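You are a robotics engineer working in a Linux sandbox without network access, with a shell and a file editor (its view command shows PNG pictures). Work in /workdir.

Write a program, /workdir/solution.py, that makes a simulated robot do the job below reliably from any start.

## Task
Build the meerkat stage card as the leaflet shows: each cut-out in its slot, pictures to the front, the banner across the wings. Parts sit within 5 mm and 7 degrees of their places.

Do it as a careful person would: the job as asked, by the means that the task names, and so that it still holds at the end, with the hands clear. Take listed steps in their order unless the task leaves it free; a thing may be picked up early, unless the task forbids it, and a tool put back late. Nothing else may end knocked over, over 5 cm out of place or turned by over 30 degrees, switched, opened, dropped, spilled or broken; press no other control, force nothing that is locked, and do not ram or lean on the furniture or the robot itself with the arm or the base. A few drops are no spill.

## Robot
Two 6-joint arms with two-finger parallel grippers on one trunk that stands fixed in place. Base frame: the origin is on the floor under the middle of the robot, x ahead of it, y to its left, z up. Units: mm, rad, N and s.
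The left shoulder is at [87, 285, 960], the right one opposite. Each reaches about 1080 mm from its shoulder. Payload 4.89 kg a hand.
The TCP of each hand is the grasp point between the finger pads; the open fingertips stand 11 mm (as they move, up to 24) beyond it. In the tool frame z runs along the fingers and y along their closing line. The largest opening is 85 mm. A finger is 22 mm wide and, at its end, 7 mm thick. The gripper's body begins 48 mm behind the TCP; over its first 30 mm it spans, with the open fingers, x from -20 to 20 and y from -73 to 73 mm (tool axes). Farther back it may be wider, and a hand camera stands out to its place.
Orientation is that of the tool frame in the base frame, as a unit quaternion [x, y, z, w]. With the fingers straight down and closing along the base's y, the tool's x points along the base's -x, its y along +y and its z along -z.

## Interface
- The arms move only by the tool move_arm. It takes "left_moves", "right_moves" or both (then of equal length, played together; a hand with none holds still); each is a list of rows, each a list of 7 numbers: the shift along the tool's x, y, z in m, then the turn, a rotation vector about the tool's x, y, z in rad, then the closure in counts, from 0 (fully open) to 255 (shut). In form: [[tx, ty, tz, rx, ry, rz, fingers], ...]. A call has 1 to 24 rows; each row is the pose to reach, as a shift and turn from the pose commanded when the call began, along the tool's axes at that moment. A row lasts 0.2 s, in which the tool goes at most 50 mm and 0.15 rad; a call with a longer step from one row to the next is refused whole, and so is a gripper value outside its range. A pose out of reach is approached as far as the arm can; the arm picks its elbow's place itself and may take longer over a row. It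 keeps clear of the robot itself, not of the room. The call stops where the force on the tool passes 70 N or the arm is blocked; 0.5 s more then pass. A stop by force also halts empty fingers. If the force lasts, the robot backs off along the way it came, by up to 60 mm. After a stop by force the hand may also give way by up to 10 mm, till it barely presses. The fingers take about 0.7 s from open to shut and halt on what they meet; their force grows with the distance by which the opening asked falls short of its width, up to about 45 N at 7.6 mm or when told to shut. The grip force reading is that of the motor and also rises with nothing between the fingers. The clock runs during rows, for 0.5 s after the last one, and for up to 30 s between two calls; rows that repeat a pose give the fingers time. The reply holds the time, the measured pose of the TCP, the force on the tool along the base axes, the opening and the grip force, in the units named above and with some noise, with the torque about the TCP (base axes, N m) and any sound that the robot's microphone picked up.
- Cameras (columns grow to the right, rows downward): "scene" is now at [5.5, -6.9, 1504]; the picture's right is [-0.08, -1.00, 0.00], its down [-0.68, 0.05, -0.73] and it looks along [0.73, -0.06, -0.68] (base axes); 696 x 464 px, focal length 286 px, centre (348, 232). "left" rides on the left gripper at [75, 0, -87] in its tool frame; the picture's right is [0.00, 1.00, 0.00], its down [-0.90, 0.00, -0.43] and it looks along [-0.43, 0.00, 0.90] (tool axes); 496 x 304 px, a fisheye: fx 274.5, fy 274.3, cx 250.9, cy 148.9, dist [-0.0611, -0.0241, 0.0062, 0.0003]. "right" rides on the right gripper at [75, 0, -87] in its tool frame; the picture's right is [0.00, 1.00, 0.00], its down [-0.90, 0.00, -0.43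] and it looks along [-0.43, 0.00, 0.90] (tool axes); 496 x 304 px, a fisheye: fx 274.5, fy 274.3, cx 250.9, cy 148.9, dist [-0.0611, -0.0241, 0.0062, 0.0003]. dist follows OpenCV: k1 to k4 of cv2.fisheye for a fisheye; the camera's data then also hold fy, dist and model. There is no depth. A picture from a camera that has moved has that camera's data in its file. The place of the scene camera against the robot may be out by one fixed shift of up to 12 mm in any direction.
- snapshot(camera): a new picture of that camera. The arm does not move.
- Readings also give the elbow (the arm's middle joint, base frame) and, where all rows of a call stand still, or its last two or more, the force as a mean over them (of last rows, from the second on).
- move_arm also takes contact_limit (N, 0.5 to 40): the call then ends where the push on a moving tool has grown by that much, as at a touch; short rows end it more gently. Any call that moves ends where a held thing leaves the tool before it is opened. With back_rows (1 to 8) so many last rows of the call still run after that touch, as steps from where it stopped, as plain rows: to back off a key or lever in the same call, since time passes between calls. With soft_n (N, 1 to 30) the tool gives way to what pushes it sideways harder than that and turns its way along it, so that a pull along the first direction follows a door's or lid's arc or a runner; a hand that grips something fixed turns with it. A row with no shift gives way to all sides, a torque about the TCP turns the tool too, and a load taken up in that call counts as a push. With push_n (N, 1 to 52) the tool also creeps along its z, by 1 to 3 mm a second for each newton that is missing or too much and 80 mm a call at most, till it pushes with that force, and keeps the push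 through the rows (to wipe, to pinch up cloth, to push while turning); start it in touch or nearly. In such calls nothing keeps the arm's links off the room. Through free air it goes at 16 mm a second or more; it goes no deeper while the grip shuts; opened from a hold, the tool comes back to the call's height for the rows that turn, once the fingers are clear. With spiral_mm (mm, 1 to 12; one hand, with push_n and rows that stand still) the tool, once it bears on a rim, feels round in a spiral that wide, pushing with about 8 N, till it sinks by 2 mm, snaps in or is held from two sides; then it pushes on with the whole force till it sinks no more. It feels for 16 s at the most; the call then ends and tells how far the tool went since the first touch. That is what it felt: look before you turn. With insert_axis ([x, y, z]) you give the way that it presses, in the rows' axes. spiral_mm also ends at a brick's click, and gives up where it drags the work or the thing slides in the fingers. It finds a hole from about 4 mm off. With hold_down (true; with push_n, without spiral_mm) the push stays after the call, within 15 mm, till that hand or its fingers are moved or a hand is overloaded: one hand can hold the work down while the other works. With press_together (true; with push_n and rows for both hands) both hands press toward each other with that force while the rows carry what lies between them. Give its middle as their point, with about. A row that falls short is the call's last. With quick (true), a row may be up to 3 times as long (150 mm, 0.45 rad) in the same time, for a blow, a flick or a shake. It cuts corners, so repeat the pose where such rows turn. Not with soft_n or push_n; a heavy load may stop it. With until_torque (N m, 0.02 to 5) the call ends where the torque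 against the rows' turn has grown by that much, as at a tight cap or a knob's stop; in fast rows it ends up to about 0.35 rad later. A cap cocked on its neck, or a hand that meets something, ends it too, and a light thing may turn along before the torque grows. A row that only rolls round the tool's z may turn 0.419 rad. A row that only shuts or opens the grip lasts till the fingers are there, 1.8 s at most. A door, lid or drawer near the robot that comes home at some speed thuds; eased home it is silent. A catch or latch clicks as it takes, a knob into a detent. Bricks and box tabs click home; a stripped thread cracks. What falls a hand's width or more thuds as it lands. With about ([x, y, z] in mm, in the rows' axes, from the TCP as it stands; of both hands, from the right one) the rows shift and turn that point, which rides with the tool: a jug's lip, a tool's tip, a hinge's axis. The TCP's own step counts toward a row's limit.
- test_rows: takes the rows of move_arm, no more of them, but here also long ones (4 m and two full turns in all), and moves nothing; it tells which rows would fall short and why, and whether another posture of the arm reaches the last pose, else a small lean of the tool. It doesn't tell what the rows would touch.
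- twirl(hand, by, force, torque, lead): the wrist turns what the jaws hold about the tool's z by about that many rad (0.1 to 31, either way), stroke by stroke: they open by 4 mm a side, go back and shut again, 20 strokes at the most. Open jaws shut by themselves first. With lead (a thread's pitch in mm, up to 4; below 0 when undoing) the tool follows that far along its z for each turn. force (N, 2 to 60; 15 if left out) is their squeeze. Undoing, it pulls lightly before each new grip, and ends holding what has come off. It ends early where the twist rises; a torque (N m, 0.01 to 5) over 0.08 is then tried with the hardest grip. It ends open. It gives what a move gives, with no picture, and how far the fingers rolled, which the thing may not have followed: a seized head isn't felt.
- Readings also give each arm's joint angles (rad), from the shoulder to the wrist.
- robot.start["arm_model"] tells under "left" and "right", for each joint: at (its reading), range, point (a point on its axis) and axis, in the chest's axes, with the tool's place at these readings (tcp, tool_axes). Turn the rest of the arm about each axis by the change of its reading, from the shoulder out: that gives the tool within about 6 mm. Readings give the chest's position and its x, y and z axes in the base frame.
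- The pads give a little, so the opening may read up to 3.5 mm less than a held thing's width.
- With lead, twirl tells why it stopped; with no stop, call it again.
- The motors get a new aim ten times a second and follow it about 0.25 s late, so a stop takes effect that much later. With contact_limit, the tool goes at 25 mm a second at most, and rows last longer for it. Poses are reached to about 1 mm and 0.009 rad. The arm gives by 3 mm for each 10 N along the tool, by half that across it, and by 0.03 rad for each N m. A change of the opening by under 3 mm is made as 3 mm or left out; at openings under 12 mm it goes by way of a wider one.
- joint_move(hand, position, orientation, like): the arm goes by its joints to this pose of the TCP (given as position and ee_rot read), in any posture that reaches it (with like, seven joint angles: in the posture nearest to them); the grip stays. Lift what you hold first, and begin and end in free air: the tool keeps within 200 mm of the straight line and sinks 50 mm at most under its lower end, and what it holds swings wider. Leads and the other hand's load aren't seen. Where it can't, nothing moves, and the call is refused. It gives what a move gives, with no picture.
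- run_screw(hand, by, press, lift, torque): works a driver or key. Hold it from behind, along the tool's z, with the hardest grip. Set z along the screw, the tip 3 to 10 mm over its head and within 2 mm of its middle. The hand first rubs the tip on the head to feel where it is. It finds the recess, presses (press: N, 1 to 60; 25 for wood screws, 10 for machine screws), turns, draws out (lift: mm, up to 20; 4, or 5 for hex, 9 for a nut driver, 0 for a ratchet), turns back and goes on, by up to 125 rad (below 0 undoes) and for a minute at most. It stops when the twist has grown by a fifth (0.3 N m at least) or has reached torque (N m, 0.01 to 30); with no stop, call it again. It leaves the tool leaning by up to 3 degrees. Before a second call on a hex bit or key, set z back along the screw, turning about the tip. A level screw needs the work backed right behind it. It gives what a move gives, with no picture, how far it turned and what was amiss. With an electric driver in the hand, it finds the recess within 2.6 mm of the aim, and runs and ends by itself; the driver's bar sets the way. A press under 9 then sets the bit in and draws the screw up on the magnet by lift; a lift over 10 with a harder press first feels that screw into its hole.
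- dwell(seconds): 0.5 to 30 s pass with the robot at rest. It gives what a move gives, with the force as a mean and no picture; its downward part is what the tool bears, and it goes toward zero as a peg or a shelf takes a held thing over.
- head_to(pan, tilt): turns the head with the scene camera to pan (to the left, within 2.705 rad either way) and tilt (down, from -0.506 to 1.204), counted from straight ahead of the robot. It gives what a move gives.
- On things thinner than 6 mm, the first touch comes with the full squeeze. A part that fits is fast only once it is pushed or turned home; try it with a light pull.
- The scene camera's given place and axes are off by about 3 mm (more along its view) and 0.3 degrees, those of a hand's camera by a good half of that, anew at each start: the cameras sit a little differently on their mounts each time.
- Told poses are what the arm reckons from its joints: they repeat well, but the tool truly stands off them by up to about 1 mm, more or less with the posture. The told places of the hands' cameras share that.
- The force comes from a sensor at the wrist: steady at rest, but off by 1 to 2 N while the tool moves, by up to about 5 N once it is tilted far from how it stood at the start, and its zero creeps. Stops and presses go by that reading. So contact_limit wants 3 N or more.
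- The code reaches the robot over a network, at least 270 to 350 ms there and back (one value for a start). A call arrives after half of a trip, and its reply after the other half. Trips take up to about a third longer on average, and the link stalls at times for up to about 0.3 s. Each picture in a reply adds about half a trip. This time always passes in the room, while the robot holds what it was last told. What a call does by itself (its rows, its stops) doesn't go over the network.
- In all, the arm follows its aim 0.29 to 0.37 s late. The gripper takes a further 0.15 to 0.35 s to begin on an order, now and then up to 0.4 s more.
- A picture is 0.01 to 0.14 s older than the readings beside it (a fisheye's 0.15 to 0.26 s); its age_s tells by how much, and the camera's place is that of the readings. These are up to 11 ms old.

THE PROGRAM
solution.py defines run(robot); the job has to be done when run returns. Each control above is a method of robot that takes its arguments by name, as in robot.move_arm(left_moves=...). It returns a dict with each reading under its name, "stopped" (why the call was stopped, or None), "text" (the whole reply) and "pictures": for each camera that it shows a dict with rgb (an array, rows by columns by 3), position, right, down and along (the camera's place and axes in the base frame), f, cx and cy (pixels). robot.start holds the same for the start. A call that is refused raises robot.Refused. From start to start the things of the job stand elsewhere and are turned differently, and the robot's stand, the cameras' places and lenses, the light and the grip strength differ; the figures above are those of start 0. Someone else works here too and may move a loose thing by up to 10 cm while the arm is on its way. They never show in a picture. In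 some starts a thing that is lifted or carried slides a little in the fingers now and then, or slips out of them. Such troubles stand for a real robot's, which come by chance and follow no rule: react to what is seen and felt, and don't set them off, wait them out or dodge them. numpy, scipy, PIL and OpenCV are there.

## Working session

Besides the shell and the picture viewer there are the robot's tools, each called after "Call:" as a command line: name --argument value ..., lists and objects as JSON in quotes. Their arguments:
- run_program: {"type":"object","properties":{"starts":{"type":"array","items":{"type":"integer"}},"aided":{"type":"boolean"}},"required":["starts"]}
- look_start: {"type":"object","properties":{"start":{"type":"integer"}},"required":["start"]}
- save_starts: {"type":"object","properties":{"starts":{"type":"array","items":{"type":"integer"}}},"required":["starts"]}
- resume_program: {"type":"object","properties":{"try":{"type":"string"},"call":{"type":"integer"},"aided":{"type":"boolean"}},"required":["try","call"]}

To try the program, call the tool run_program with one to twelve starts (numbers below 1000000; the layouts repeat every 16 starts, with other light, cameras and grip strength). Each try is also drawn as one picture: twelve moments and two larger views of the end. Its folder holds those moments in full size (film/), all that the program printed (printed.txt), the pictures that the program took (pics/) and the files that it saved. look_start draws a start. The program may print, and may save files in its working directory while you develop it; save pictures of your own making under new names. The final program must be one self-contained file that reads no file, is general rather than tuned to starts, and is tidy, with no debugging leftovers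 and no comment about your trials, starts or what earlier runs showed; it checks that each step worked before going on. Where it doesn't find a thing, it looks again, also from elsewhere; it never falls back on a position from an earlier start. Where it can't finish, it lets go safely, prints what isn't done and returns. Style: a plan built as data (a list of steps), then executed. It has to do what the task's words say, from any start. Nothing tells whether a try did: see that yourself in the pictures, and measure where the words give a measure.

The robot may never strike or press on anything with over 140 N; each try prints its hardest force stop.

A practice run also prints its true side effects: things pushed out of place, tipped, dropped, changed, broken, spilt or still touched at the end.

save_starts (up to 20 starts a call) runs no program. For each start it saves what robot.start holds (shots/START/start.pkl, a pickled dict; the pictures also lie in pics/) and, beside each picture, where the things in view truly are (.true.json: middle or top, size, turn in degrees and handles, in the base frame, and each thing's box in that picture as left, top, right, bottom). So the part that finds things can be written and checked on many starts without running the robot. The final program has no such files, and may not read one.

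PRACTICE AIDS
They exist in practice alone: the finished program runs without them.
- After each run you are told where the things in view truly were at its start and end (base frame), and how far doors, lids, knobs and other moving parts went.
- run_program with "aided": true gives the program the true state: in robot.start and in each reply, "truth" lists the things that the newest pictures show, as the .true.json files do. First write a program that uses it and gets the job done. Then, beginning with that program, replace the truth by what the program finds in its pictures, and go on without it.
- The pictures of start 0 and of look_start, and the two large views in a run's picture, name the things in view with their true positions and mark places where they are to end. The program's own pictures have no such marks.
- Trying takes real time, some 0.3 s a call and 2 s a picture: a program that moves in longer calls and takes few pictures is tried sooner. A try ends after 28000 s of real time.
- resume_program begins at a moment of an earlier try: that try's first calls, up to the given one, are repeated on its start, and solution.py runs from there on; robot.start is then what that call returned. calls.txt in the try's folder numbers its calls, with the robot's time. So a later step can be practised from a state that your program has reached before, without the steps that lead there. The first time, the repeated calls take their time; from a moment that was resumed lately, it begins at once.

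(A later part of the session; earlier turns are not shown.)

```bash
cd /workdir && wc -l src/*.py && cat src/f_job.py
```

```text
  189 src/a_kit.py
  304 src/b_card.py
  380 src/c_view.py
  144 src/d_arm.py
  298 src/e_stage.py
  489 src/f_job.py
   55 src/g_plan.py
   61 src/z_dev.py
 1920 total


# ------------------------------------------------------------ finding things

PLINTH_SPREAD = (5, 5, 1, 3, 3, 20)
IN_PLANE_SPREAD = (5, 5, 0.3, 0, 0, 50)
LEANING_SPREAD = (5, 5, 0.5, 40, 0, 50)
FREE_SPREAD = (3, 3, 3, 80, 80, 80)
ROUND_VIEWS = [(0, 42), (-40, 50), (-115, 68), (0, 80), (115, 68), (40, 50)]       # heading, elevation
SEARCHES = [((0, 0), 0.7), ((-90, 0), 0.65), ((0, 110), 0.6), ((0, -110), 0.55), ((90, 0), 0.5)]    # shift, score


class Finder(Stage):
    """Learns from pictures where things are."""

    def find_boards(self):
        """Finds the plinth and the racks with the head's camera."""
        for arm in self.arms:
            self.park(arm)
        for pan, tilt in ((0, 0.75), (0.35, 0.75), (-0.35, 0.75), (0, 1.0), (0, 0.5)):
            self.robot.head_to(pan=pan, tilt=tilt)
            self.robot.dwell(seconds=0.5)
            views = [View(self.robot.snapshot(camera="scene")["pictures"]["scene"], white=PLINTH_TINT)]
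            ahead = shift(angle=-np.pi / 2)
            sweep = Sweep(views, ahead, (-550, 350), (550, 1250), 5, np.arange(560, 941, 20))
            guess = sweep.best(BARE_PLINTH, degrees(40, 5))
            plinth, _ = fit(views, BARE_PLINTH, guess.frame, (10, 10, 20, 0, 0, 50), (3, 2, 1.5))
            sweep = Sweep(views, plinth.frame, (-700, -400), (700, 400), 4)
            racks = [sweep.best(pattern, degrees(40, 2.5)) for pattern in RACKS]
            DEV.say("boards", plinth.score, plinth.frame[:3, 3], [(r.score, r.frame[:3, 3]) for r in racks])  #DEV
            if plinth.score > 0.6 and min(rack.score for rack in racks) > 0.45:
                self.plinth, self.level = plinth.frame, plinth.frame[2, 3]
                self.racks, self.leaflet = [rack.frame for rack in racks], self.leaflet_in(views)
                return
        raise Trouble("the plinth and the racks are not in sight")

    def leaflet_in(self, views):
        guesses = []
        for angle in degrees(12, 2):
            frame = self.plinth @ shift(0, PLINTH_SIZE[1] / 2, -BOARD_HEIGHT, angle) @ SHEET_ON_FOOT
            frame[:3, 2] = self.plinth[:3, 1]       # the planes step back along the table
            guesses.append(Sweep(views, frame, (-450, -160), (450, 165), 5, np.arange(10, 250, 5))
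                           .best(SHEET, rows=(0, 0)))
        best = max(guesses, key=lambda guess: guess.score)
        DEV.say("leaflet", best.score, apply(best.frame, (0, -SHEET_SIZE[1] / 2, 0)), best.frame[0, 0])  #DEV
        return levelled(best.frame @ shift(v=-SHEET_SIZE[1] / 2))

    def tour(self, arm, poses, headroom=HEADROOM):
        """Views from those of the poses that the hand can get to."""
        self.park(self.other(arm))
        views = []
        for tool in poses:
            lowest = clearance(tool, hand_boxes(WIDE), NOTHING, self.level + headroom)
            with suppress(NoWay):
                self.travel(arm, arm.within_reach(lifted(tool, max(0, -lowest))))
                arm.set_opening(WIDE)
                views.append(self.look(arm))
        if len(views) < 3:
            raise NoWay(f"the {arm.side} hand can't get enough views")
        return views

    def nearest_arm(self, point):
        return min(self.arms, key=lambda arm: np.linalg.norm(arm.base - point))

    def calibrate(self, arm):
        """Learns how the hand's camera sits on its mount, from views of the plinth."""
        stations = ((0, 20, 0, 45), (0, 0, 0, 65), (0, -20, -90, 65), (50, -20, -60, 42),
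                    (60, -60, -90, 85), (0, -30, 90, 65), (90, -40, 30, 60))
        views = self.tour(arm, [
            looking_at(apply(self.plinth, (u * -arm.outward, v, 0)), heading * arm.outward, elevation, 270)
            for u, v, heading, elevation in stations])
        guess = search_near(views[:2], BARE_PLINTH, self.plinth, 40, degrees(6, 1), 2, np.arange(-30, 31, 3))
        plinth, _ = fit(views, PLINTH, guess.frame, (5, 5, 5, 0, 0, 20), (6, 4))
        plinth, mount = fit(views, PLINTH, plinth.frame, (5, 5, 5, 1, 1, 20), (4, 3, 2, 1.5), (1.5, 1.5, 2, 3, 3, 3))
        DEV.say("calibration", arm.side, guess.score, plinth.score, DEV.diff(levelled(self.plinth), plinth.frame), plinth.frame[:3, 3], DEV.diff(np.eye(4), mount))  #DEV
        if plinth.score < 0.6:
            self.find_boards()
            raise Trouble(f"the {arm.side} camera doesn't show the plinth where it was expected")
        if arm is self.arms[0]:
            self.leaflet = levelled(plinth.frame) @ inverse(self.plinth) @ self.leaflet
            self.plinth, self.level = levelled(plinth.frame), plinth.frame[2, 3]
            self.racks = [levelled(rack, self.level) for rack in self.racks]
        else:
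            arm.offset = self.plinth[:3, 3] - plinth.frame[:3, 3]
            arm.tool = pose(arm.offset) @ arm.tool
        top = views[1].pixels(apply(plinth.frame, flat(PLINTH.inner)))
        arm.mount, arm.white = mount, tint_of(np.median(views[1].colours(top[None])[0], 0))

    # Cut-outs in the racks

    def scan_rack(self, index, step_back):
        """Pictures a rack from the front and the sides, and draws the views onto its upright planes."""
        rack, (width, depth) = self.racks[index], RACK_SIZES[index]
        views = self.tour(self.nearest_arm(rack[:3, 3]), [
            looking_at(apply(rack, (0, 70 - depth / 2 - step_back, 30)), heading, elevation, 300)
            for heading, elevation in ((-25, 40), (0, 33), (25, 40), (0, 50))])
        guess = search_near(views, RACKS[index], rack, 30, degrees(4, 1), 2.5)
        rack = self.racks[index] = fit(views, RACKS[index], guess.frame, (5, 5, 0, 0, 0, 20))[0].frame
        return views, Sweep(views, rack @ upright(0, 0), (-width / 2 - 16, -6), (width / 2 + 16, 128), 2,
                            np.arange(5 - depth / 2, depth / 2 - 5, 2.5))

    def find_in_racks(self, step_back):
        scans = [self.scan_rack(index, step_back) for index in range(len(self.racks))]
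        for (_, sweep), part in product(scans, self.parts):
            if part.home is not None:
                sweep.forget(part.card.standing, part.home)
        for part in (part for part in self.parts if part.home is None):
            pattern = part.card.standing
            guess, views, sweep = max(((sweep.best(pattern, rows=(0, 0)), views, sweep) for views, sweep in scans),
                                      key=lambda entry: entry[0].score)
            match, _ = fit(views, pattern, guess.frame, (3, 0.4, 3, 3, 3, 2), (3, 2, 1.5))
            DEV.say("found", part.name, guess.score, match.score, match.frame[:3, 3])  #DEV
            if guess.score > 0.45 and match.score > 0.55:
                part.home = part.frame = match.frame
                sweep.forget(pattern, part.home)

    def find_parts(self):
        """Finds the cut-outs in the racks, and gives like ones the nearer of their places."""
        for step_back in (0, -60, 50):
            self.find_in_racks(step_back)
            missing = [part.name for part in self.parts if part.home is None]
            if not missing:
                break
        else:
            raise Trouble(f"not found in the racks: {', '.join(missing)}")
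        for a, b in zip(self.parts, self.parts[1:]):
            if a.name == b.name and (a.home - b.home)[:3, 3] @ (self.goal(a) - self.goal(b))[:3, 3] < 0:
                a.home, b.home = a.frame, b.frame = b.home, a.home

    # The plinth and the card at hand

    def plinth_in(self, views, window=25):
        """The plinth's frame as the views have it; the plinth is loose and may have shifted."""
        guess, cards = levelled(self.plinth, self.level), self.cloud()
        pattern = plinth_pattern([entry for entry, part in zip(LEAFLET, self.parts) if not part.set_up])
        match, _ = fit(views, pattern, guess, PLINTH_SPREAD, (5, 3, 1.5), blockers=cards)
        DEV.say("plinth", match.score, DEV.diff(guess, match.frame))  #DEV
        DEV.keep(f"{DEV.calls:03}_plinth", (views, [p.set_up for p in self.parts], guess, match.frame, cards))  #DEV
        if match.score < 0.55:
            guess = search_near(views, BARE_PLINTH, guess, window, degrees(window / 4, 1.25), 2, tint_weight=0.3).frame
            other, _ = fit(views, pattern, guess, PLINTH_SPREAD, blockers=apply(guess @ inverse(self.plinth), cards))
            match = max(match, other, key=lambda match: match.score)
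            DEV.say("plinth again", other.score, DEV.diff(self.plinth, other.frame))  #DEV
        self.plinth_lost = match.score < 0.45
        if self.plinth_lost:
            raise Trouble("the plinth is not where it was")
        return match.frame

    def rise_from(self, point, height):
        for arm in self.arms:
            if np.linalg.norm(arm.tool[:3, 3] - point) < 250:
                with suppress(NoWay):
                    self.travel(arm, arm.within_reach(lifted(arm.tool, height)))

    def find_plinth_again(self):
        if self.plinth_lost:
            self.rise_from(self.plinth[:3, 3], 100)
            arm = next(arm for arm in self.arms if not arm.part)
            views = self.tour(arm, [looking_at(self.plinth[:3, 3], *angles, 380) for angles in ROUND_VIEWS])
            self.plinth = self.plinth_in(views, 140)

    def look_at_plinth(self, arm):
        """A view whose camera is placed by the plinth that it shows."""
        view = self.look(arm)
        view.frame = self.plinth @ inverse(self.plinth_in([view])) @ view.frame
        return view

    def card_in(self, views, part, pattern, frame, spread=IN_PLANE_SPREAD, window=14):
        """Where the views have the card, which is about in the plane of this frame and within window of it."""
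        guess = search_near(views, pattern, frame, window, degrees(window + 2, 2), 1.0)
        others = self.cloud([part])
        match, _ = fit(views, pattern, guess.frame, spread, (3, 2, 1.5), blockers=others)
        if np.mean([right_side(view, part.card, match.frame, others) for view in views]) < -0.5:
            match.score = 0.0
        DEV.say("card", part.name, guess.score, match.score, DEV.diff(frame, match.frame))  #DEV
        DEV.keep(f"{DEV.calls:03}_{part.name}", (views, part.name, frame, match.frame, self.plinth, self.cloud([part])))  #DEV
        return match

    def measure_grip(self, part, view):
        """Learns how the card sits in the fingers, and tells whether that is about as it was thought."""
        card, hold, frame = part.card, part.hold, self.where(part)

        def measure(guess, window):
            spread = FREE_SPREAD if hold.by_edges else IN_PLANE_SPREAD
            return self.card_in([view], part, card.side_toward(view.frame, guess), guess, spread, window)

        match = measure(frame, 14)
        if match.score < 0.6:
            guesses = card.half_turns(frame) if part.fallen else [frame]
            match = max([match] + [measure(guess, 50) for guess in guesses], key=lambda match: match.score)
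        moved = inverse(frame) @ match.frame
        if not hold.by_edges:
            moved[2, 3] = 0
        grip = inverse(moved) @ hold.grip
        if match.score < 0.55 or np.linalg.norm(card.cells - apply(grip, (0, 0, 14))[:2], axis=1).min() > 15:
            raise Trouble(f"the {part.name} can't be made out in the fingers")
        hold.grip = grip
        return np.linalg.norm(moved[:3, 3]) < 8 and np.linalg.norm(turn_of(moved)) < 0.15

    def in_place(self, part, frame):
        error = inverse(self.goal(part)) @ frame
        return np.linalg.norm(error[:2, 3]) < 4 and abs(turn_of(error)[2]) < np.radians(5)

    # A cut-out that has been lost

    def look_round(self, card, spot, swing=0, span=250):
        spot, span = np.append(spot[:2], self.level), span + 0.4 * card.size
        poses = [looking_at(spot, heading + swing, elevation, span) for heading, elevation in ROUND_VIEWS]
        return self.tour(self.nearest_arm(spot), poses, max(HEADROOM, 0.85 * card.size))

    def find_in_slots(self, part, views):
        """Tells whether the part has dropped into its slot in the rack or in the plinth, or is wedged there."""
        for frame in (part.home, self.goal(part)):
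            frontal = [view for view in views if part.card.shows_face(view.frame, frame, 80)
                       and view.shows(view.pixels(apply(frame, part.card.middle)), 30)]
            if len(frontal) > 1:
                match = self.card_in(frontal, part, part.card.standing, frame, LEANING_SPREAD)
                if match.score > 0.65:
                    part.frame, part.set_up = match.frame, self.in_place(part, match.frame)
                    part.fallen = distance(match.frame, frame) > 8
                    return True
        return False

    def fit_fallen(self, card, views, guess):
        """Fits the card's outline; one that lies all but flat on a board or the table is laid quite flat."""
        boards = self.board_points(5)
        blockers = np.vstack([self.cloud(), boards[np.linalg.norm(boards - apply(guess, card.middle), axis=1) < 130]])
        sides = [card.side_toward(view.frame, guess) for view in views]
        match, _ = fit(views, sides, guess, FREE_SPREAD, (3, 2, 1.5), blockers=blockers)
        normal, middle = match.frame[:3, 2] * np.sign(match.frame[2, 2]), apply(match.frame, card.middle)
        lying = np.median(self.ground(apply(match.frame, card.cloud))) + THICKNESS / 2
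        if normal[2] > 0.96 and abs(middle[2] - lying) < 5:
            laid = pose((*middle[:2], lying), turn(np.cross(normal, UP)) @ match.frame[:3, :3]) @ pose(-card.middle)
            laid, _ = fit(views, sides, laid, (3, 3, 1, 0, 0, 80), (3, 2, 1.5), blockers=blockers)
            if laid.score > match.score - 0.1:
                return Match(lifted(laid.frame, lying - laid.frame[2, 3]), laid.score)
        return match

    def scenery(self, spot):
        rims = [apply(frame, flat(edge_points(rectangle(*size), 6)[0], height))
                for height in (-BOARD_HEIGHT, 0) for frame, size in self.boards()]
        slots = [apply(part.home, lattice(part.card.shape.tab or part.card.size, 4)) for part in self.parts]
        table = flat(edge_points(rectangle(500, 500, *spot), 10)[0], self.level - BOARD_HEIGHT)
        sheet = apply(self.leaflet @ SHEET_ON_FOOT, flat(SHEET.points))
        return Scenery(np.vstack([self.cloud(), apply(self.plinth, flat(PLINTH.points)), *rims, *slots]),
                       np.vstack([self.board_points(5), self.leaflet_points()]), [table, sheet, *rims], self.ground)

    def likeliest(self, card, views, spot, radius, guesses=()):
        """The frame of the card, lying in any way near the spot, that best explains what is new in the views."""
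        low = np.append(spot - radius - card.size / 2, self.level - BOARD_HEIGHT - 6)
        high = np.append(spot + radius + card.size / 2, self.level + max(min(card.size, 125), 0.7 * card.size) + 25)
        space, others = Space(views, card, low, high, self.scenery(spot)), self.cloud()

        def judged(guess):
            match = self.fit_fallen(card, views, guess)
            return Match(match.frame, space.support_of(match.frame) + min(match.score / 2, 2 * match.score - 0.75))

        def merit(match):
            return match.score + 0.4 * np.mean([right_side(view, card, match.frame, others) for view in views])

        best = max(map(judged, [*guesses, *space.guesses()[:14]]), key=lambda match: match.score)
        best = max(map(judged, card.half_turns(best.frame)), key=merit)
        DEV.say("!! guess", space.support_of(best.frame), 2 * (best.score - space.support_of(best.frame)), apply(best.frame, card.middle), best.frame[2, :3])  #DEV
        return best

    def find(self, part):
        """Looks for a lost part: where it was last known, then all round, ever less choosy."""
        if part.hold or part.frame is not None:
            return
        self.rise_from(part.lost_at, 50)
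        matches = []
        for way, enough in SEARCHES:
            spot = part.lost_at[:2] + way
            views = self.look_round(part.card, spot)
            DEV.keep(f"{DEV.calls:03}_search", (views, part.name, spot, self.plinth, self.racks, [(p.name, self.where(p), p.set_up, p.home) for p in self.parts], DEV.truth))  #DEV
            if self.find_in_slots(part, views):
                return
            guess = self.likeliest(part.card, views, spot, 75)
            if guess.score > 0.4:
                spot = apply(guess.frame, part.card.middle)[:2]
                views += self.look_round(part.card, spot, 12, 210)
                matches.append(self.likeliest(part.card, views, spot, 35, [guess.frame]))
                DEV.say("!! true", DEV.true(part.name))  #DEV
                DEV.keep(f"{DEV.calls:03}_second", (views, part.name, spot, self.plinth, self.racks, [(p.name, self.where(p), p.set_up, p.home) for p in self.parts], DEV.truth))  #DEV
            if any(match.score > enough for match in matches):
                part.frame, part.fallen = max(matches, key=lambda match: match.score).frame, True
                return
        raise Trouble(f"the {part.name} is nowhere to be seen")


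# -------------------------------------------------------- handling a cut-out

SLOT_STEPS = [1] * 2 + [-1] * 5 + [1] * 7 + [-1] * 9
WING_OFFSETS = [2.5, -2.5, 4, -4]


class Builder(Finder):
    """Moves the cut-outs."""

    def watch(self, part, frame):
        """Brings the free hand's camera before the card."""
        self.watcher = self.other(part.hold.arm)
        self.watcher.set_opening(WIDE)
        part.hold.vantages.append(self.watch_pose(self.watcher, part, frame))
        self.travel(self.watcher, part.hold.vantages[-1])

    def sink_beside(self, hold):
        """Lowers the poised fingertips past the card's edges, or onto what it lies on."""
        arm, poised = hold.arm, hold.arm.tool
        arm.go(poised @ shift(n=POISE + 5), stride=1.2, contact_limit=4)
        hold.grip = hold.grip @ inverse(poised) @ arm.tool

    def grasp(self, part, hold, clear):
        """Goes from the pose clear of the card to the grip, and tells whether the fingers shut on it."""
        arm = hold.arm
        arm.set_opening(hold.opening)
        self.travel(arm, clear)
        if not arm.go(self.where(part) @ hold.entry, stride=5, contact_limit=8):
            if hold.by_edges:
                self.sink_beside(hold)
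            with suppress(Trouble):     # a card that springs away stops the call
                arm.set_opening(SHUT)
            leeway = 4.5 if hold.by_edges else 1.5
            if -leeway < arm.gap - hold.width < leeway + 10 * abs(hold.tip):
                part.take(hold)
                return True
        arm.set_opening(hold.opening)
        arm.go(clear, stride=8)
        return False

    def slide_out(self, part):
        """Lets go of a card on the boards that can't be gripped, after drawing it to a better place."""
        frame = part.frame
        part.lose(frame)
        arm, start, motion = self.slide_plan(part, frame)
        self.park(self.other(arm))
        arm.set_opening(SLIDING)
        self.travel(arm, lifted(start, 28))
        arm.go(lifted(start, -8), stride=3, contact_limit=4)
        part.lose(motion @ frame)
        arm.go(motion @ arm.tool, stride=12, push_n=4)
        arm.go(lifted(arm.tool, 25), stride=8)

    def take(self, part):
        """Draws the part from its slot, or picks it up where it has fallen."""
        if part.hold:
            return
        frame = part.frame
        if part.fallen:
            try:
                hold = self.rescue_hold(part)
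            except NoWay:
                self.slide_out(part)
                raise
            part.tried.append(frame @ hold.entry)
            clear, held = frame @ hold.entry @ shift(n=-RUN_UP), frame @ hold.entry @ inverse(hold.grip)
            rise = self.level + 2 * HOVER - apply(held, part.card.cloud)[:, 2].min()
        else:
            nearest = self.nearest_arm(frame[:3, 3])
            hold = self.best_hold(part, self.all_holds(part.card.grips, [nearest, self.other(nearest)]), [frame])
            clear, rise = lifted(frame @ hold.grip, part.lift), part.lift
        DEV.hold("take", part, hold)  #DEV
        self.park(self.other(hold.arm))
        if not self.grasp(part, hold, clear):
            part.lose(frame)
            raise Trouble(f"the fingers missed the {part.name}")
        hold.arm.go(lifted(hold.arm.tool, max(rise, HOVER)), stride=6)

    def pass_on(self, part):
        """Hands the part over until a hand holds it so that it can be put in its place."""
        for _ in range(7):
            giver = part.hold
            if self.serving(part, [giver], [self.goal(part)]):
                return
            taker = self.next_hold(part)
            DEV.hold("pass", part, taker)  #DEV
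            self.park(taker.arm)
            frame, others = self.meeting(part, giver, taker), self.cloud([part])
            while clearance(frame, part.card.box, others, self.level) < 25:
                frame = lifted(frame, 15)
            self.travel(giver.arm, frame @ giver.grip)
            if not giver.by_edges:
                self.watch(part, self.where(part))
            if (not self.measure_grip(part, self.look(giver.arm if giver.by_edges else self.watcher))
                    or clearance(taker.grip, NARROW_HAND, hand_cloud(giver.grip, giver.arm.gap)) < LEAST_ROOM):
                continue
            if not self.grasp(part, taker, self.where(part) @ taker.grip @ shift(n=-RUN_UP)):
                raise Trouble(f"the {taker.arm.side} hand missed the {part.name}")
            giver.arm.set_opening(giver.opening)
            giver.arm.go(giver.arm.tool @ shift(n=-RUN_UP), stride=10)
            self.park(giver.arm)
        raise Trouble(f"no hand has a hold with which to place the {part.name}")

    def line_up(self, part):
        """Holds the part over its slot, as both hands' cameras see it."""
        for attempt in range(4):
            aim = self.goal(part) @ part.hold.grip
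            self.travel(part.hold.arm, lifted(aim, part.lift))
            if not attempt:
                self.watch(part, self.goal(part))
            self.plinth = self.plinth_in([self.look(part.hold.arm)])
            if not self.measure_grip(part, self.look_at_plinth(self.watcher)):
                raise Trouble(f"the {part.name} has shifted in the fingers")
            if distance(aim, self.goal(part) @ part.hold.grip) < 4:
                return
        raise Trouble(f"the {part.name} doesn't stay over its slot")

    def lower(self, arm, goal, force):
        """Sinks straight down till it meets this force, and tells the height left over the goal."""
        arm.go(lifted(arm.tool, goal[2, 3] - arm.tool[2, 3] - 1.5), stride=1.2, contact_limit=force)
        DEV.say("  lowered to", arm.tool[2, 3] - goal[2, 3], arm.force[2])  #DEV
        return arm.tool[2, 3] - goal[2, 3]

    def feel_for_slot(self, arm, goal, normal):
        """If the tab lands on the rim, slides it to and fro under a light press; tells the height left."""
        unloaded = arm.force[2]
        height = self.lower(arm, goal, 3)
        for step in SLOT_STEPS:
            if height < TAB_DEPTH - 3.5:
                break
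            arm.nudge(step * normal)
            if arm.force[2] - unloaded < 1.5:
                height = self.lower(arm, goal, 3)
        for force in (4, 6):
            if 2 < height < TAB_DEPTH - 3.5:
                height = self.lower(arm, goal, force)
        return height

    def feel_for_wings(self, arm, goal, along):
        """A wing may lean out of its notch's reach: tries the banner a little to either side."""
        height = self.lower(arm, goal, 3)
        for offset in WING_OFFSETS:
            if height < 2:
                break
            arm.go(pose(offset * along) @ lifted(goal, height + 2), stride=2)
            height = self.lower(arm, goal, 5)
        if height < 2 and distance(arm.tool, goal) > 2:
            arm.go(lifted(goal, height), stride=1.5)
        return height

    def insert(self, part):
        arm, card = part.hold.arm, self.goal(part)
        goal = card @ part.hold.grip
        arm.go(lifted(goal, part.depth + 3), stride=5)
        if part.card.shape.tab:
            height = self.feel_for_slot(arm, goal, card[:3, 2])
        else:
            height = self.feel_for_wings(arm, goal, card[:3, 0])
        if height > 3:
            arm.go(lifted(arm.tool, part.lift - height), stride=5)
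            raise Trouble(f"the {part.name} doesn't go into its slot")
        part.leave(card)
        arm.set_opening(NARROW)
        arm.go(lifted(arm.tool, part.lift), stride=8)

    def confirm(self, part):
        """Checks in a picture that the part stands in its place."""
        pattern = part.card.standing if part.card.shape.tab else part.card.whole
        match = self.card_in([self.look_at_plinth(self.watcher)], part, pattern, self.goal(part))
        if match.score < 0.4 or not self.in_place(part, match.frame):
            part.lose(self.goal(part))
            raise Trouble(f"the {part.name} doesn't stand in its place")
        part.set_up = True

    def put_down(self, part):
        """Lowers a held part onto the table before the plinth and lets go of it."""
        arm = part.hold.arm
        above = pose(apply(self.plinth, (0, -PLINTH_SIZE[1] / 2 - 50, 0)),
                     turn((0, 0, attitude(arm.tool)[2])) @ FINGERS_DOWN)
        lowest = apply(above @ inverse(part.hold.grip), part.card.cloud)[:, 2].min()
        above = lifted(above, self.level + 50 - lowest)
        self.travel(arm, above)
        arm.go(lifted(above, -90), stride=4, contact_limit=4)
        part.lose(self.where(part))
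        arm.set_opening(min(WIDE, arm.gap + 3 * PLAY))
        arm.go(above, stride=10)

    def withdraw(self):
        for arm in sorted(self.arms, key=lambda arm: arm.tool[0, 3]):
            if not arm.part:
                self.park(arm)

    def recover(self, let_go):
        """After trouble with a part in hand, takes the free hand out of the way."""
        for part in (part for part in self.parts if part.hold):
            with suppress(Trouble):
                self.park(self.other(part.hold.arm))
                if let_go:
                    self.put_down(part)
```

```bash
cd /workdir && cat src/e_stage.py src/g_plan.py src/z_dev.py
```

```text
# ------------------------------------------------ what is known, and planning

HOVER = 16.0            # a card is drawn clear of a slot, and held over one, by this much
LEAST_ROOM = 2.5        # between the hand and anything else, at a slot
AMPLE_ROOM = 7.0
RUN_UP = 45.0           # the last stretch to a card that is not in a slot is straight along the fingers
HEADROOM = 145.0        # over the boards, for a hand that passes over things not yet found
TRAVEL_ROOMS = (14.0, 7.0, 3.0)
GIRTHS = np.repeat([50.0, 110.0], [33, 7])      # kept free round the points of an arm's spine; more at the forearm
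NARROW_HAND = hand_boxes(NARROW)


class Stage:
    """Where everything is, and the ways of the hands among it."""

    def __init__(self, robot):
        self.robot = robot
        self.arms = [Arm(robot, "left"), Arm(robot, "right")]
        self.parts = [Part(name, CARDS[name], upright(*place, angle)) for name, place, angle in LEAFLET]
        self.plinth = None
        self.plinth_lost = False
        self.level = -np.inf        # the height of the plinth's and the racks' tops
        self.racks = []
        self.leaflet = None         # the frame of the table's top at the middle of the leaflet's foot
        self.watcher = None         # the arm whose camera looks at the card that the other one holds

    def other(self, arm):
        return self.arms[arm is self.arms[0]]

    def goal(self, part):
        return self.plinth @ part.place

    def where(self, part):
        if part.hold:
            return part.hold.arm.tool @ inverse(part.hold.grip)
        return self.goal(part) if part.set_up else part.frame

    def cloud(self, without=(), hands=()):
        """Points all over the cut-outs and these hands."""
        clouds = [apply(self.where(part), part.card.cloud) for part in self.parts
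                  if part not in without and self.where(part) is not None]
        clouds += [hand_cloud(arm.tool, arm.gap) for arm in hands]
        return np.vstack([NOTHING] + clouds)

    def boards(self):
        return zip([self.plinth, *self.racks], [PLINTH_SIZE, *RACK_SIZES])

    def ground(self, points):
        """The height of the board, the table or the leaflet under each point."""
        def over(frame, size):
            return (np.abs(apply(inverse(frame), points)[:, :2]) < np.divide(size, 2)).all(1)

        on_board = np.any([over(*board) for board in self.boards()], 0)
        u, v, _ = apply(inverse(self.leaflet), points).T
        sheet = (np.abs(u) < SHEET_SIZE[0] / 2) * v.clip(0) * np.tan(SHEET_SLOPE)
        return self.level - BOARD_HEIGHT * ~on_board + sheet

    def board_points(self, inset=0.0):
        """Points all over the boards, this far inside them."""
        points = []
        for frame, size in self.boards():
            size = np.subtract(size, 2 * inset)
            rim, _ = edge_points(rectangle(*size), 5)
            points += [apply(frame, group) for group in (lattice(*size) - inset * UP, flat(rim, -7), flat(rim, -13))]
        return np.vstack(points)

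    def leaflet_points(self):
        """Points just before the leaflet, once it has been found."""
        if self.leaflet is None:
            return NOTHING
        return apply(self.leaflet @ SHEET_ON_FOOT @ shift(n=7), lattice(*np.add(SHEET_SIZE, 10)))

    def surroundings(self, part):
        """Points over everything but the table that a hand may meet near this part."""
        return np.vstack([self.cloud([part]), self.board_points(), self.leaflet_points()])

    def look(self, arm):
        picture = self.robot.snapshot(camera=arm.side)["pictures"][arm.side]
        DEV.looked(self, arm, picture)  #DEV
        view = View(picture, arm.mount, arm.white, self.cloud(self.parts, self.arms))
        view.frame = pose(arm.offset) @ view.frame
        return view

    # Ways

    def elbow_room(self, arm, tool, other_tool):
        a, b = arm.links.spine(tool), self.other(arm).links.spine(other_tool)
        return (np.linalg.norm(a[:, None] - b, axis=2) - GIRTHS[:len(a), None] - GIRTHS[:len(b)]).min()

    def arm_room(self, arm, tool, cloud):
        """Between the wrist and forearm and the things on the table."""
        spine = arm.links.spine(tool)[-30:]
        return min(spine[:, 2].min() - self.level, np.linalg.norm(spine[:, None] - cloud[::4], axis=2).min()) - 75

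    def route(self, arm, goal):
        """The corners of the shortest free way among those that rise and draw back at either end."""
        cloud = np.vstack([self.cloud([arm.part], [self.other(arm)]), self.leaflet_points()[::5]])
        bodies = [(np.eye(4), hand_boxes(max(arm.opening, arm.gap)))]
        if arm.part:
            bodies.append((inverse(arm.part.hold.grip), arm.part.card.box))

        def room_at(tool):
            return min([clearance(tool @ frame, boxes, cloud, self.level) for frame, boxes in bodies]
                       + [self.elbow_room(arm, tool, self.other(arm).tool)])

        def free(a, b):
            """Near the ends of the way, the room may dwindle to what there is."""
            return np.allclose(a, b) or arm.reach(b) > 1 and all(
                arm.reach(tool) > 1 and room_at(tool) >= min(
                    [wanted] + [room + 0.12 * distance(tool, end) for end, room in ends])
                for tool in line(a, b, 12))

        def exits(tool):
            for out in [lifted(tool, rise) for rise in (30, 70, 130)] + [tool @ shift(n=-50), tool]:
                if free(tool, out):
                    yield [tool, out]
                    for back in (pose((-130, 0, 0)) @ out, pose((-130, 0, 70)) @ out):
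                        if free(out, back):
                            yield [tool, out, back]

        ends = [(arm.tool, min(1.5, room_at(arm.tool) - 1.5)), (goal, 1.5)]
        for wanted in TRAVEL_ROOMS:
            if free(arm.tool, goal):
                return [goal]
            routes = [out + back[::-1] for out, back in product(exits(arm.tool), exits(goal))]
            for corners in sorted(routes, key=lambda route: sum(map(distance, route, route[1:]))):
                if all(map(free, corners, corners[1:])):
                    return [b for a, b in zip(corners, corners[1:]) if not np.allclose(a, b)]
        raise NoWay(f"the {arm.side} hand has no free way")

    def travel(self, arm, goal):
        low = min(arm.tool[2, 3], goal[2, 3]) < self.level + HEADROOM
        arm.go(*self.route(arm, goal), stride=22 if low else 35)

    def park(self, arm):
        if distance(arm.tool, arm.rest) > 20:
            self.travel(arm, arm.rest)

    # Holds

    def working_room(self, part, hold, frames, cloud):
        """The hand's least room as it comes down to the card at each of these frames."""
        if hold.by_edges and frames:
            return 0
        tools = [lifted(frame @ hold.grip, height) for height in np.linspace(0, part.lift, 4) for frame in frames]
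        room = min([AMPLE_ROOM] + [2 + hold.arm.reach(tool) / 5 for tool in tools[::-1][:len(frames)]])
        for tool in tools:
            if room >= LEAST_ROOM:
                room = min(room, clearance(tool, NARROW_HAND, cloud, self.level))
        return room

    def serving(self, part, holds, frames, only_best=False):
        """Those of the holds that work at these frames, with less merit where they are cramped."""
        cloud, found = self.cloud([part]), []
        for hold in holds:
            if only_best and any(other.merit >= hold.merit for other in found):
                break
            room = self.working_room(part, hold, frames, cloud)
            if room >= LEAST_ROOM:
                found.append(replace(hold, merit=hold.merit - 0.5 * (AMPLE_ROOM - room)))
        return sorted(found, key=lambda hold: -hold.merit)

    def all_holds(self, grips, arms):
        return [Hold(arm, grip, merit, width) for merit, grip, width in grips for arm in arms]

    def meeting(self, part, giver, taker):
        """The card's frame for a hand-over before the plinth, or None if these holds can't meet."""
        left, right = sorted((giver, taker), key=lambda hold: -hold.arm.outward)
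        a, b = left.grip[:3, 2], right.grip[:3, 2]
        pads = [apply(hold.grip, (0, 0, 14)) for hold in (giver, taker)]
        crowded = np.linalg.norm(pads[0] - pads[1]) < 26 and not giver.by_edges
        if giver.arm is taker.arm or taker.by_edges or crowded or not -0.45 < a @ b < 0.55:
            return None
        axes = Rotation.align_vectors([(0, -1, -1), (0, 1, -1)], [a, b])[0].as_matrix()
        middle = apply(self.plinth, (0, -PLINTH_SIZE[1] / 2 - 30, 125))
        frame = pose(middle - axes @ np.mean(pads, 0), axes)
        backward = frame[0, 2] > 0.5 and not part.fallen
        if backward or min(hold.arm.reach(frame @ hold.grip) for hold in (giver, taker)) < 15:
            return None
        hand = hand_cloud(giver.grip, giver.arm.gap if giver is part.hold else giver.opening)
        return frame if clearance(taker.grip, NARROW_HAND, hand) > 4.5 else None

    def best_hold(self, part, holds, frames=()):
        """Of the holds that work at these frames, the best that works at the part's place too,
        else the best from which the part can be handed on to such a hold."""
        goal = self.goal(part)
        direct = self.serving(part, holds, [*frames, goal], only_best=True)
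        if direct:
            return direct[0]
        last = self.serving(part, self.all_holds(part.card.grips, self.arms), [goal])
        pairs = product(self.serving(part, holds, frames), last)
        for first, second in sorted(pairs, key=lambda pair: -pair[0].merit - pair[1].merit):
            if self.meeting(part, first, second) is not None:
                return first
        raise NoWay(f"there is no way to bring the {part.name} to its place")

    def next_hold(self, part):
        """The other hand's hold for a hand-over, with at most two more to follow."""
        def takers(giver):
            return [hold for hold in self.all_holds(grips, [self.other(giver.arm)])
                    if self.meeting(part, giver, hold) is not None]

        for grips in (part.card.grips, part.card.grips_all_round):
            with suppress(NoWay):
                return self.best_hold(part, takers(part.hold))
        for hold in takers(part.hold)[:60:5]:
            with suppress(NoWay):
                self.best_hold(part, takers(hold))
                return hold
        raise NoWay(f"the other hand can't take over the {part.name}")

    def rescue_hold(self, part):
        """A hold on a fallen part: with the hand as upright and as free as may be, and not tried before."""
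        cloud = self.surroundings(part)
        near = cloud[np.linalg.norm(cloud - apply(part.frame, part.card.middle), axis=1) < 300]

        def room_for(hold):
            tool, hand = part.frame @ hold.entry, hand_boxes(hold.opening)
            if hold.tip and clearance(hold.entry, hand, part.card.cloud) < 2.5:
                return 0
            room = clearance(tool @ shift(n=-RUN_UP), hand, near, self.level) - 2
            for station in (tool, tool @ shift(n=-20), lifted(tool, 25), lifted(tool, 60)):
                if room < 1 or hold.arm.reach(station) < 15:
                    return 0
                room = min(room, clearance(station, hand, near, self.level - BOARD_HEIGHT))
            between = np.array([[0, 0, tip_depth(hold.width) - 22]]), np.array([[10, hold.opening / 2, 20]])
            return room * (self.arm_room(hold.arm, tool, cloud) > 0 and clearance(tool, between, near) > 0)

        holds = []
        for (merit, grip, width), tip in product(part.card.grips_all_round, (0, 1, -1)):
            tool = part.frame @ Hold(None, grip, tip=tip).entry
            if tool[2, 2] < -0.25 and (width == THICKNESS or not tip):
                tried = sum(distance(tool, old) < 12 and np.trace(tool[:3, :3].T @ old[:3, :3]) > 2.7
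                            for old in part.tried)
                merit += 3 * min(-tool[2, 2], 0.85) - 2 * tried - 8 * abs(tip)
                holds += [Hold(arm, grip, merit, width, tip) for arm in self.arms]
        rooms = ((hold, room_for(hold)) for hold in sorted(holds, key=lambda hold: -hold.merit))
        holds = list(islice((replace(hold, merit=hold.merit - 0.4 * max(0, AMPLE_ROOM - room))
                             for hold, room in rooms if room >= 1), 80))
        if not holds:
            raise NoWay(f"the fingers can't get at the {part.name} where it lies")
        best = max(holds, key=lambda hold: hold.merit)
        for margin in (0.7, 2):
            with suppress(NoWay):
                return self.best_hold(part, sorted((hold for hold in holds if hold.merit > best.merit - margin),
                                                   key=lambda hold: -hold.merit))
        return best

    def slide_plan(self, part, frame):
        """The arm, its pose on the card and the motion that draws a card lying on the boards onto the
        empty plinth, or from there part way over the plinth's front edge."""
        middle = apply(frame, part.card.middle)
        if (np.abs(apply(inverse(self.plinth), middle)[:2]) < np.divide(PLINTH_SIZE, 2) - 15).all():
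            askew = (np.arctan2(*(inverse(self.plinth) @ frame)[1::-1, 0]) + np.pi / 2) % np.pi - np.pi / 2
            spot, goal = middle, apply(self.plinth, (0, 18 - PLINTH_SIZE[1] / 2, 0))
        else:
            askew, goal = 0, self.plinth[:3, 3]
            spot = middle + 38 * unit(goal - middle)
        motion = shift(*goal[:2], 0, -askew) @ shift(*-middle[:2])
        if (abs(frame[2, 2]) > 0.95 and apply(frame, part.card.cloud)[:, 2].max() > self.level
                and not any(other.set_up for other in self.parts)):
            cloud, bearings = self.surroundings(part), sorted(degrees(90, 15), key=lambda angle: abs(angle - askew / 2))
            for lean, bearing, arm in product((0.2, 0.4, 0.6), bearings, self.arms):
                start = shift(*spot, bearing) @ pose(axes=turn((0, -lean, 0)) @ FINGERS_DOWN) @ shift(n=-22)
                if all(arm.reach(tool) > 15 and clearance(tool, hand_boxes(SLIDING), cloud) > 4
                       for end in (motion @ start, lifted(start, 20))
                       for tool in line(lifted(start, 18), lifted(end, 18), 15)):
                    return arm, start, motion
        raise NoWay(f"the {part.name} can neither be gripped nor slid where it lies")

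    def watch_pose(self, arm, part, frame):
        """A free pose from which this hand's camera sees the card's face well; a new one for each try."""
        carrier = self.other(arm)
        stations = [carrier.tool, frame @ part.hold.grip]
        cloud = np.vstack([self.cloud()] + [hand_cloud(tool, NARROW) for tool in stations])
        blockers = self.cloud([part], [self.other(arm)])[::2]
        points = apply(self.where(part), flat(part.card.whole.points[::4], THICKNESS / 2))
        target = apply(frame, (0, min(25, part.card.high[1] / 2) + part.lift / 2, 0))
        choices = []
        for heading, elevation, span in product(range(-60, 61, 20), (20, 35, 50), (190, 230, 280, 340)):
            tool = looking_at(target, heading, elevation, span)
            sight = (tool @ CAMERA)[:3, 2]
            facing = abs(sight @ frame[:3, 2]) / np.hypot(*sight[:2])
            cost = np.arccos(min(facing, 1)) + span / 250 + abs(elevation - 35) / 60 + heading * arm.outward / 600
            choices.append((cost + sum(distance(tool, old) < 60 for old in part.hold.vantages), tool))
        best, least = None, np.inf
        for cost, tool in sorted(choices, key=lambda choice: choice[0]):
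            if (cost < least and arm.reach(tool) > 15
                    and min(self.elbow_room(arm, tool, station) for station in stations) > 16
                    and clearance(tool, hand_boxes(WIDE), cloud, self.level) > 16):
                cost += 2 * hidden((tool @ CAMERA)[:3, 3], points, blockers).mean()
                if cost < least:
                    best, least = tool, cost
        if best is None:
            raise NoWay(f"the {arm.side} hand can't get a look at the {part.name}")
        return best


# ----------------------------------------------------------------- the plan

@dataclass
class Step:
    aim: str
    actions: list       # each checks its own result and raises Trouble; all can be begun again
    tries: int = 3
    part: Part = None   # the step is over as soon as this part is set up


def make_plan(builder):
    handling = [builder.find, builder.take, builder.pass_on, builder.line_up, builder.insert, builder.confirm]
    return [
        Step("find the plinth and the racks", [builder.find_boards]),
        *[Step(f"calibrate the {arm.side} camera", [partial(builder.calibrate, arm)]) for arm in builder.arms],
        Step("find the cut-outs", [builder.find_parts], 2),
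        *[Step(f"set up the {part.name}",
               [builder.find_plinth_again, *[partial(action, part) for action in handling]], 10, part)
          for part in builder.parts],
        Step("take the hands clear", [builder.withdraw]),
    ]


def carry_out(step, builder):
    """Tells whether the step got done within its tries."""
    troubles = []
    while len(troubles) < step.tries:
        try:
            for action in step.actions:
                if not (step.part and step.part.set_up):
                    action()
            return True
        except Trouble as trouble:
            print(f"{step.aim}: {trouble}")
            DEV.say("TROUBLE", trouble)  #DEV
            troubles.append(str(trouble))
            builder.recover(let_go=troubles.count(troubles[-1]) % 3 == 0 or len(troubles) == step.tries)
    return False


def run(robot):
    robot = DEV.wrap(robot)  #DEV
    builder = Builder(robot)
    DEV.builder = builder  #DEV
    plan = make_plan(builder)
    plan = plan[:4 + DEV.PARTS] + plan[-1:]  #DEV
    for number, step in enumerate(plan):
        if not carry_out(step, builder):
            with suppress(Trouble):
                builder.withdraw()
            print("Not done:", "; ".join(step.aim for step in plan[number:]))
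            return
    print("The stage card is built.")


import pickle, time
np.set_printoptions(precision=2, suppress=True, linewidth=220)
class DEV:
    log = []; t = 0; calls = 0; truth = None; pics = 0
    @staticmethod
    def say(*a):
        DEV.write('[%d %ds]' % (DEV.calls, DEV.t), *[round(float(x), 2) if isinstance(x, (float, np.floating)) else x for x in a])
    @staticmethod
    def write(*a):
        with open('dev.txt', 'a') as f: print(*a, file=f)
    @staticmethod
    def diff(a, b):
        d = inverse(a) @ b; return np.r_[d[:3, 3], turn_of(d) * 1000]
    @staticmethod
    def moved(arm, batch, options, reply):
        DEV.calls += 1; DEV.t = reply['t']
        e = np.r_[arm.tool[:3, 3] - batch[-1][:3, 3], turn_of(arm.tool @ inverse(batch[-1])) * 1000]
        DEV.write('      mv', arm.side[0], len(batch), arm.tool[:3, 3].round(1), 'err', e.round(1), 'f', arm.force, 'gap', arm.gap, options or '', (reply['stopped'] or '')[:90],
                  *[l for l in reply['text'].split('\n') if 'sound' in l or 'short' in l])
    @staticmethod
    def looked(stage, arm, picture):
        DEV.calls += 1
    PARTS = 16; FIRST = 3; DRAWS = 2; SPARE = (); SABOTAGE = 0.0; KEEP = ('search', 'second')
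    @staticmethod
    def true(name):
        return [[x['centre'], x['yaw'], x['tilt']] for x in (DEV.truth or []) if {'meerkat pup': 'pup', 'low dune': 'low d'}.get(name, name.split()[0]) in x['name']]
    @staticmethod
    def wrap(robot):
        rng = np.random.default_rng(int(np.asarray(robot.start['pictures']['scene']['rgb']).sum()))
        done = {}
        class W:
            def __getattr__(s, n): return getattr(robot, n)
            def snapshot(s, **k):
                r = robot.snapshot(**k); DEV.truth = r.get('truth'); return r
            def move_arm(s, **k):
                key = [n for n in k if n.endswith('_moves')][0]; rows = k[key]
                arm = DEV.builder.arms[key[0] == 'r']
                if arm.part and len(k) == 1 and len(rows) > 6 and np.linalg.norm(rows[-1][:3]) > 0.07 and arm.part.name not in DEV.SPARE and not done.get(arm.part) and DEV.builder.other(arm).opening > 0 and rng.random() < DEV.SABOTAGE:
                    done[arm.part] = 1; n = min(rng.integers(DEV.FIRST, len(rows), DEV.DRAWS)); rows = [list(r) for r in rows[:n]]
                    for r in rows[-2:]: r[6] = max(0, 255 * (1 - (arm.gap + 14) / 85))
                    rows += rows[-1:]
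                    robot.move_arm(**{key: rows}); DEV.say('!! sabotage', arm.part.name); DEV.calls += 1
                    if arm.part.name == 'sky':
                        robot.move_arm(**{key: [[0, 0, -0.03, 0, 0, 0, rows[-1][6]], [0, 0, -0.06, 0, 0, 0, rows[-1][6]]]}); DEV.calls += 1
                    return robot.move_arm(**{key: [[0, 0, 0, 0, 0, 0, 255]]})
                return robot.move_arm(**k)
        return W()
    @staticmethod
    def keep(name, thing):
        def plain(x):
            if isinstance(x, View): d = dict(vars(x)); d['image'] = np.uint8(d['image']); d['blockers'] = np.float32(d['blockers']); return ('view', d)
            if isinstance(x, (list, tuple)): return [plain(y) for y in x]
            return x
        if not DEV.KEEP or name.split('_')[-1] in DEV.KEEP: pickle.dump(plain(thing), open('k_%s.pkl' % name.replace(' ', '_'), 'wb'))
    @staticmethod
    def hold(what, part, hold):
        g = hold.grip
        if part.fallen and what == 'take': DEV.say('!! rescue width', hold.width, 'tip', hold.tip, 'fingers', (part.frame @ g)[:3, 2], 'tips', apply(g, (0, 0, 24)))
        DEV.say('==', what, part.name, hold.arm.side, 'lean', round(np.degrees(np.arctan2(g[0, 2], -g[1, 2]))), 'tips', apply(g, (0, 0, 24))[:2].round(1), 'cam', np.sign(g[0, 0]), 'merit', hold.merit)
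```

```bash
cd /workdir && cat src/d_arm.py && cat dev/res.py && ls runs 2>/dev/null | tail -10; ls
```

```text
# --------------------------------------------------------------------- arms

LATE_ROWS = 4           # a move ends about this many rows after a card has left the fingers


class Trouble(Exception):
    """Something did not go as planned."""


class NoWay(Trouble):
    """A move was not begun, for want of room or reach."""


def distance(a, b):
    return np.linalg.norm(a[:3, 3] - b[:3, 3])


class Arm:
    def __init__(self, robot, side):
        self.robot, self.side = robot, side
        self.outward = 1 if side == "left" else -1
        self.links = Linkage(robot.start, side)
        self.reach, self.base = self.links.reach, self.links.base
        self.rest = pose(self.base + (500, 30 * self.outward, 90), FINGERS_DOWN)
        self.mount = np.eye(4)          # the camera's true pose against its told one
        self.offset = np.zeros(3)       # makes its positions agree with the other arm's
        self.white = PLINTH_TINT        # how this camera sees the plinth's top
        self.opening = WIDE
        self.part = None
        self._read(robot.start)

    def _read(self, reply):
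        axes = Rotation.from_quat(reply[f"{self.side}_ee_rot"]).as_matrix()
        self.tool = pose(reply[f"{self.side}_position"] + self.offset, axes)
        self.force = np.array(reply[f"{self.side}_force"])
        self.gap = reply[f"{self.side}_finger_gap"]

    def play(self, poses, **options):
        """Goes through the poses, one a row.  Tells whether a contact_limit ended it."""
        closure = 255 * (1 - self.opening / WIDE)
        for first in range(0, len(poses), 24):
            batch = poses[first:first + 24]
            steps = [inverse(self.tool) @ goal for goal in batch]
            rows = [np.hstack([step[:3, 3] / 1000, turn_of(step), closure]).tolist() for step in steps]
            try:
                reply = self.robot.move_arm(**{f"{self.side}_moves": rows}, **options)
            except self.robot.Refused as refusal:
                raise Trouble(f"a move of the {self.side} arm was refused: {refusal}") from None
            self._read(reply)
            DEV.moved(self, batch, options, reply)  #DEV
            if self.part and self.gap < THICKNESS / 2:
                part, passed = self.part, poses[:first + 1 + np.argmin([distance(self.tool, goal) for goal in batch])]
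                part.lose(passed[-LATE_ROWS:][0] @ inverse(part.hold.grip))
                raise Trouble(f"the {part.name} slipped out of the fingers")
            if reply["stopped"] and options:
                return True
            if reply["stopped"] or distance(self.tool, batch[-1]) > 8:
                raise Trouble(f"the {self.side} arm did not get through: {reply['stopped'] or 'it fell short'}")
        return False

    def go(self, *goals, stride=35.0, **options):
        """Goes along straight lines, with a short rest at each corner."""
        poses, start = [], self.tool
        for goal in goals:
            poses += line(start, goal, np.clip(distance(start, goal) / 3, min(stride, 4), stride)) + [goal]
            start = goal
        return self.play(poses + [start], **options)

    def nudge(self, way, rows=1):
        self.play([pose(way * (k + 1) / rows) @ self.tool for k in range(rows)] + [pose(way) @ self.tool] * 2)

    def set_opening(self, opening):
        if opening != self.opening:
            self.opening = opening
            self.play([self.tool])

    def within_reach(self, tool):
        """The pose, drawn toward the shoulder as far as is needed."""
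        inward = (self.base - tool[:3, 3]) * (1, 1, 0)
        for share in np.arange(0, 0.5, 0.01):
            if self.reach(pose(share * inward) @ tool) > 20:
                break
        return pose(share * inward) @ tool


@dataclass(eq=False)
class Hold:
    arm: Arm
    grip: np.ndarray        # the tool's pose in the card's frame
    merit: float = 0.0
    width: float = THICKNESS
    tip: int = 0            # to which side the hand is tipped to scoop up an overhanging edge, if it is
    vantages: list = field(default_factory=list)     # the poses from which the other hand has looked at it

    @property
    def by_edges(self):
        return self.width > THICKNESS

    @property
    def entry(self):
        """The tool's pose in the card's frame before the fingers shut."""
        return self.grip @ scoop(self.tip) if self.tip else self.grip

    @property
    def opening(self):
        return SCOOPING if self.tip else self.width + PLAY


@dataclass(eq=False)
class Part:
    name: str
    card: Card
    place: np.ndarray           # its frame in the plinth's, once it is set up
    home: np.ndarray = None     # its frame in the rack
    frame: np.ndarray = None    # where it is while it is neither held nor set up, if known
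    lost_at: np.ndarray = None  # its middle when it was last known
    hold: Hold = None
    fallen: bool = False
    tried: list = field(default_factory=list)   # the tool poses of tries to pick it up after a fall
    set_up: bool = False

    @property
    def depth(self):
        """How far it goes into its slot; the banner's notches and those of the wings add up."""
        return TAB_DEPTH if self.card.shape.tab else TAB_DEPTH + WING_NOTCH

    @property
    def lift(self):
        return self.depth + HOVER

    def leave(self, frame):
        if self.hold:
            self.hold.arm.part = None
        self.hold, self.frame = None, frame

    def take(self, hold):
        self.leave(None)
        self.hold, hold.arm.part = hold, self

    def lose(self, frame):
        self.leave(None)
        self.lost_at = apply(frame, self.card.middle)
# summary of a run: python3 dev/res.py 014 [all]  (only parts with events unless 'all')
import sys,glob,re
for d in sorted(glob.glob('/workdir/runs/%s*'%sys.argv[1])):
    try: L=open(d+'/dev.txt').read().split('\n')
    except: continue
    lines=[''];last=None;name=None
    for l in L:
        if '== ' in l:
            m=re.search(r'\[(\d+) .*== (\w+) (.*) (left|right) lean (\S+) .*merit (\S+)',l)
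            if m[3]!=name: lines.append('\n  '+m[3][:9]+':'); name=m[3]
            t=' <%s %s %s %s>'%(m[1],m[2],m[4][0],m[5])
            if not lines[-1].endswith(t): lines[-1]+=t
        elif 'lowered' in l: lines[-1]+=' v%.0f'%float(l.split()[-2])
        elif '] card' in l:
            m=re.search(r'(\S+) (\S+) \[([^\]]*)\]$',l); x=[float(t) for t in m[3].split()]; lines[-1]+=' (%s %.0f %.0f %.0f)'%(m[2],x[0],x[1],x[5])
        elif 'TROUBLE' in l or 'again' in l or '!!' in l:
            t=re.sub(r'\s+',' ',re.sub(r'^\[.*?\] ','',l)).replace('TROUBLE the ','T:').replace('!! ','')
            t=re.sub(r'(\d\d+)\.\d*',r'\1',t)
            if t!=last: lines[-1]+=' **'+l.split()[0][1:]+' '+t[:120]
            last=t
        elif ' mv ' in l and ('sound' in l or 'blocked' in l): lines[-1]+=' {'+l[l.index('gap'):][:130]+'}'
    print('#',d.split('/')[-1],[l for l in L if l.startswith('[')][-1].split(']')[0],''.join(l[:1500] for l in lines if '**' in l or '{' in l or 'all' in sys.argv))
025_start214
025_start217
026_start208
026_start212
026_start214
026_start217
027_start208
027_start212
027_start214
027_start219
dev
pics
runs
shots
solution.py
src
start0
```

```bash
cd /workdir && grep -v " mv " runs/027_start214/dev.txt | cut -c1-200 | sed -n '25,90p'; ls runs/027_start214 runs/027_start214/film
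```

```text
[74 169s] card sky 0.17 0.39 [-17.77  17.44   0.11 -50.21   0.88  -3.37]
[74 169s] !! guess 0.57 0.93 [913.76 119.97 761.96] [-0.   -0.01 -1.  ]
[86 209s] !! guess 0.58 0.93 [913.73 119.96 762.02] [-0.01 -0.01 -1.  ]
[86 209s] !! true [[[913.0, 120.0, 759.0], -137.0, 90]]
[91 246s] TROUBLE the fingers can't get at the sky where it lies
[106 284s] card sky 0.32 0.38 [-7.23 -0.17  0.1   7.01  0.   -9.  ]
[106 284s] card sky 0.2 0.34 [  -8.43   19.83   -0.09   15.53   -1.09 -132.38]
[106 284s] !! guess 0.31 0.82 [830.5  -37.2  759.76] [-0. -0. -1.]
[118 325s] !! guess 0.33 0.81 [830.49 -37.12 759.76] [-0. -0. -1.]
[118 325s] !! true [[[829.0, -37.0, 759.0], -138.0, 90]]
[124 367s] TROUBLE the fingers can't get at the sky where it lies
[139 404s] card sky 0.1 0.13 [-38.15  12.56   0.01   0.05  -0.   -26.37]
[139 404s] card sky 0.18 0.32 [ -28.93    6.51   -0.22   -2.56    0.18 -130.05]
[139 404s] !! guess 0.48 0.92 [758.84 -42.86 759.76] [-0. -0. -1.]
[151 443s] !! guess 0.49 0.96 [758.82 -42.82 759.76] [-0. -0. -1.]
[151 443s] !! true [[[758.0, -43.0, 759.0], -111.0, 90]]
[151 443s] !! rescue width 3.0 tip -1 fingers [ 0.76 -0.65  0.  ] tips [ -0.08 107.6    0.  ]
[151 443s] == take sky right lean 20 tips [ -0.1 107.6] cam 1.0 merit -10.62
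[156 481s] == pass sky left lean -70 tips [73.2 99.6] cam -1.0 merit -4.17
[161 500s] card sky 0.82 0.95 [ 3.75  3.17 -0.17  0.    0.   48.46]
[169 524s] == pass sky right lean -10 tips [ 5.  92.9] cam 1.0 merit -1.22
[173 534s] card sky 0.96 0.97 [-0.36  0.06 -0.21  0.    0.   -6.23]
[186 575s] plinth 0.94 [ 0.   -0.33 -0.34  0.8   0.02  0.78]
[187 575s] plinth 1.0 [-0.02  0.59  0.08 -0.55  0.62 -0.36]
[187 575s] card sky 0.74 0.94 [ 2.83  0.08 -0.08 -0.   -0.   -2.51]
[189 580s]   lowered to 13.88 1.4
[191 585s]   lowered to 0.18 1.4
[194 589s] plinth 1.0 [0.09 0.63 0.08 0.13 0.72 0.07]
[194 589s] card sky 0.95 1.0 [-0.42  0.1   0.02  0.    0.    0.73]
runs/027_start214:
calls.txt
dev.txt
film
film.png
k_074_search.pkl
k_086_second.pkl
k_106_search.pkl
k_118_second.pkl
k_139_search.pkl
k_151_second.pkl
pics
printed.txt
solution.py

runs/027_start214/film:
00_0s.png
01_23s.png
02_48s.png
03_73s.png
04_97s.png
05_125s.png
06_154s.png
07_233s.png
08_302s.png
09_376s.png
10_494s.png
11_603s.png
```

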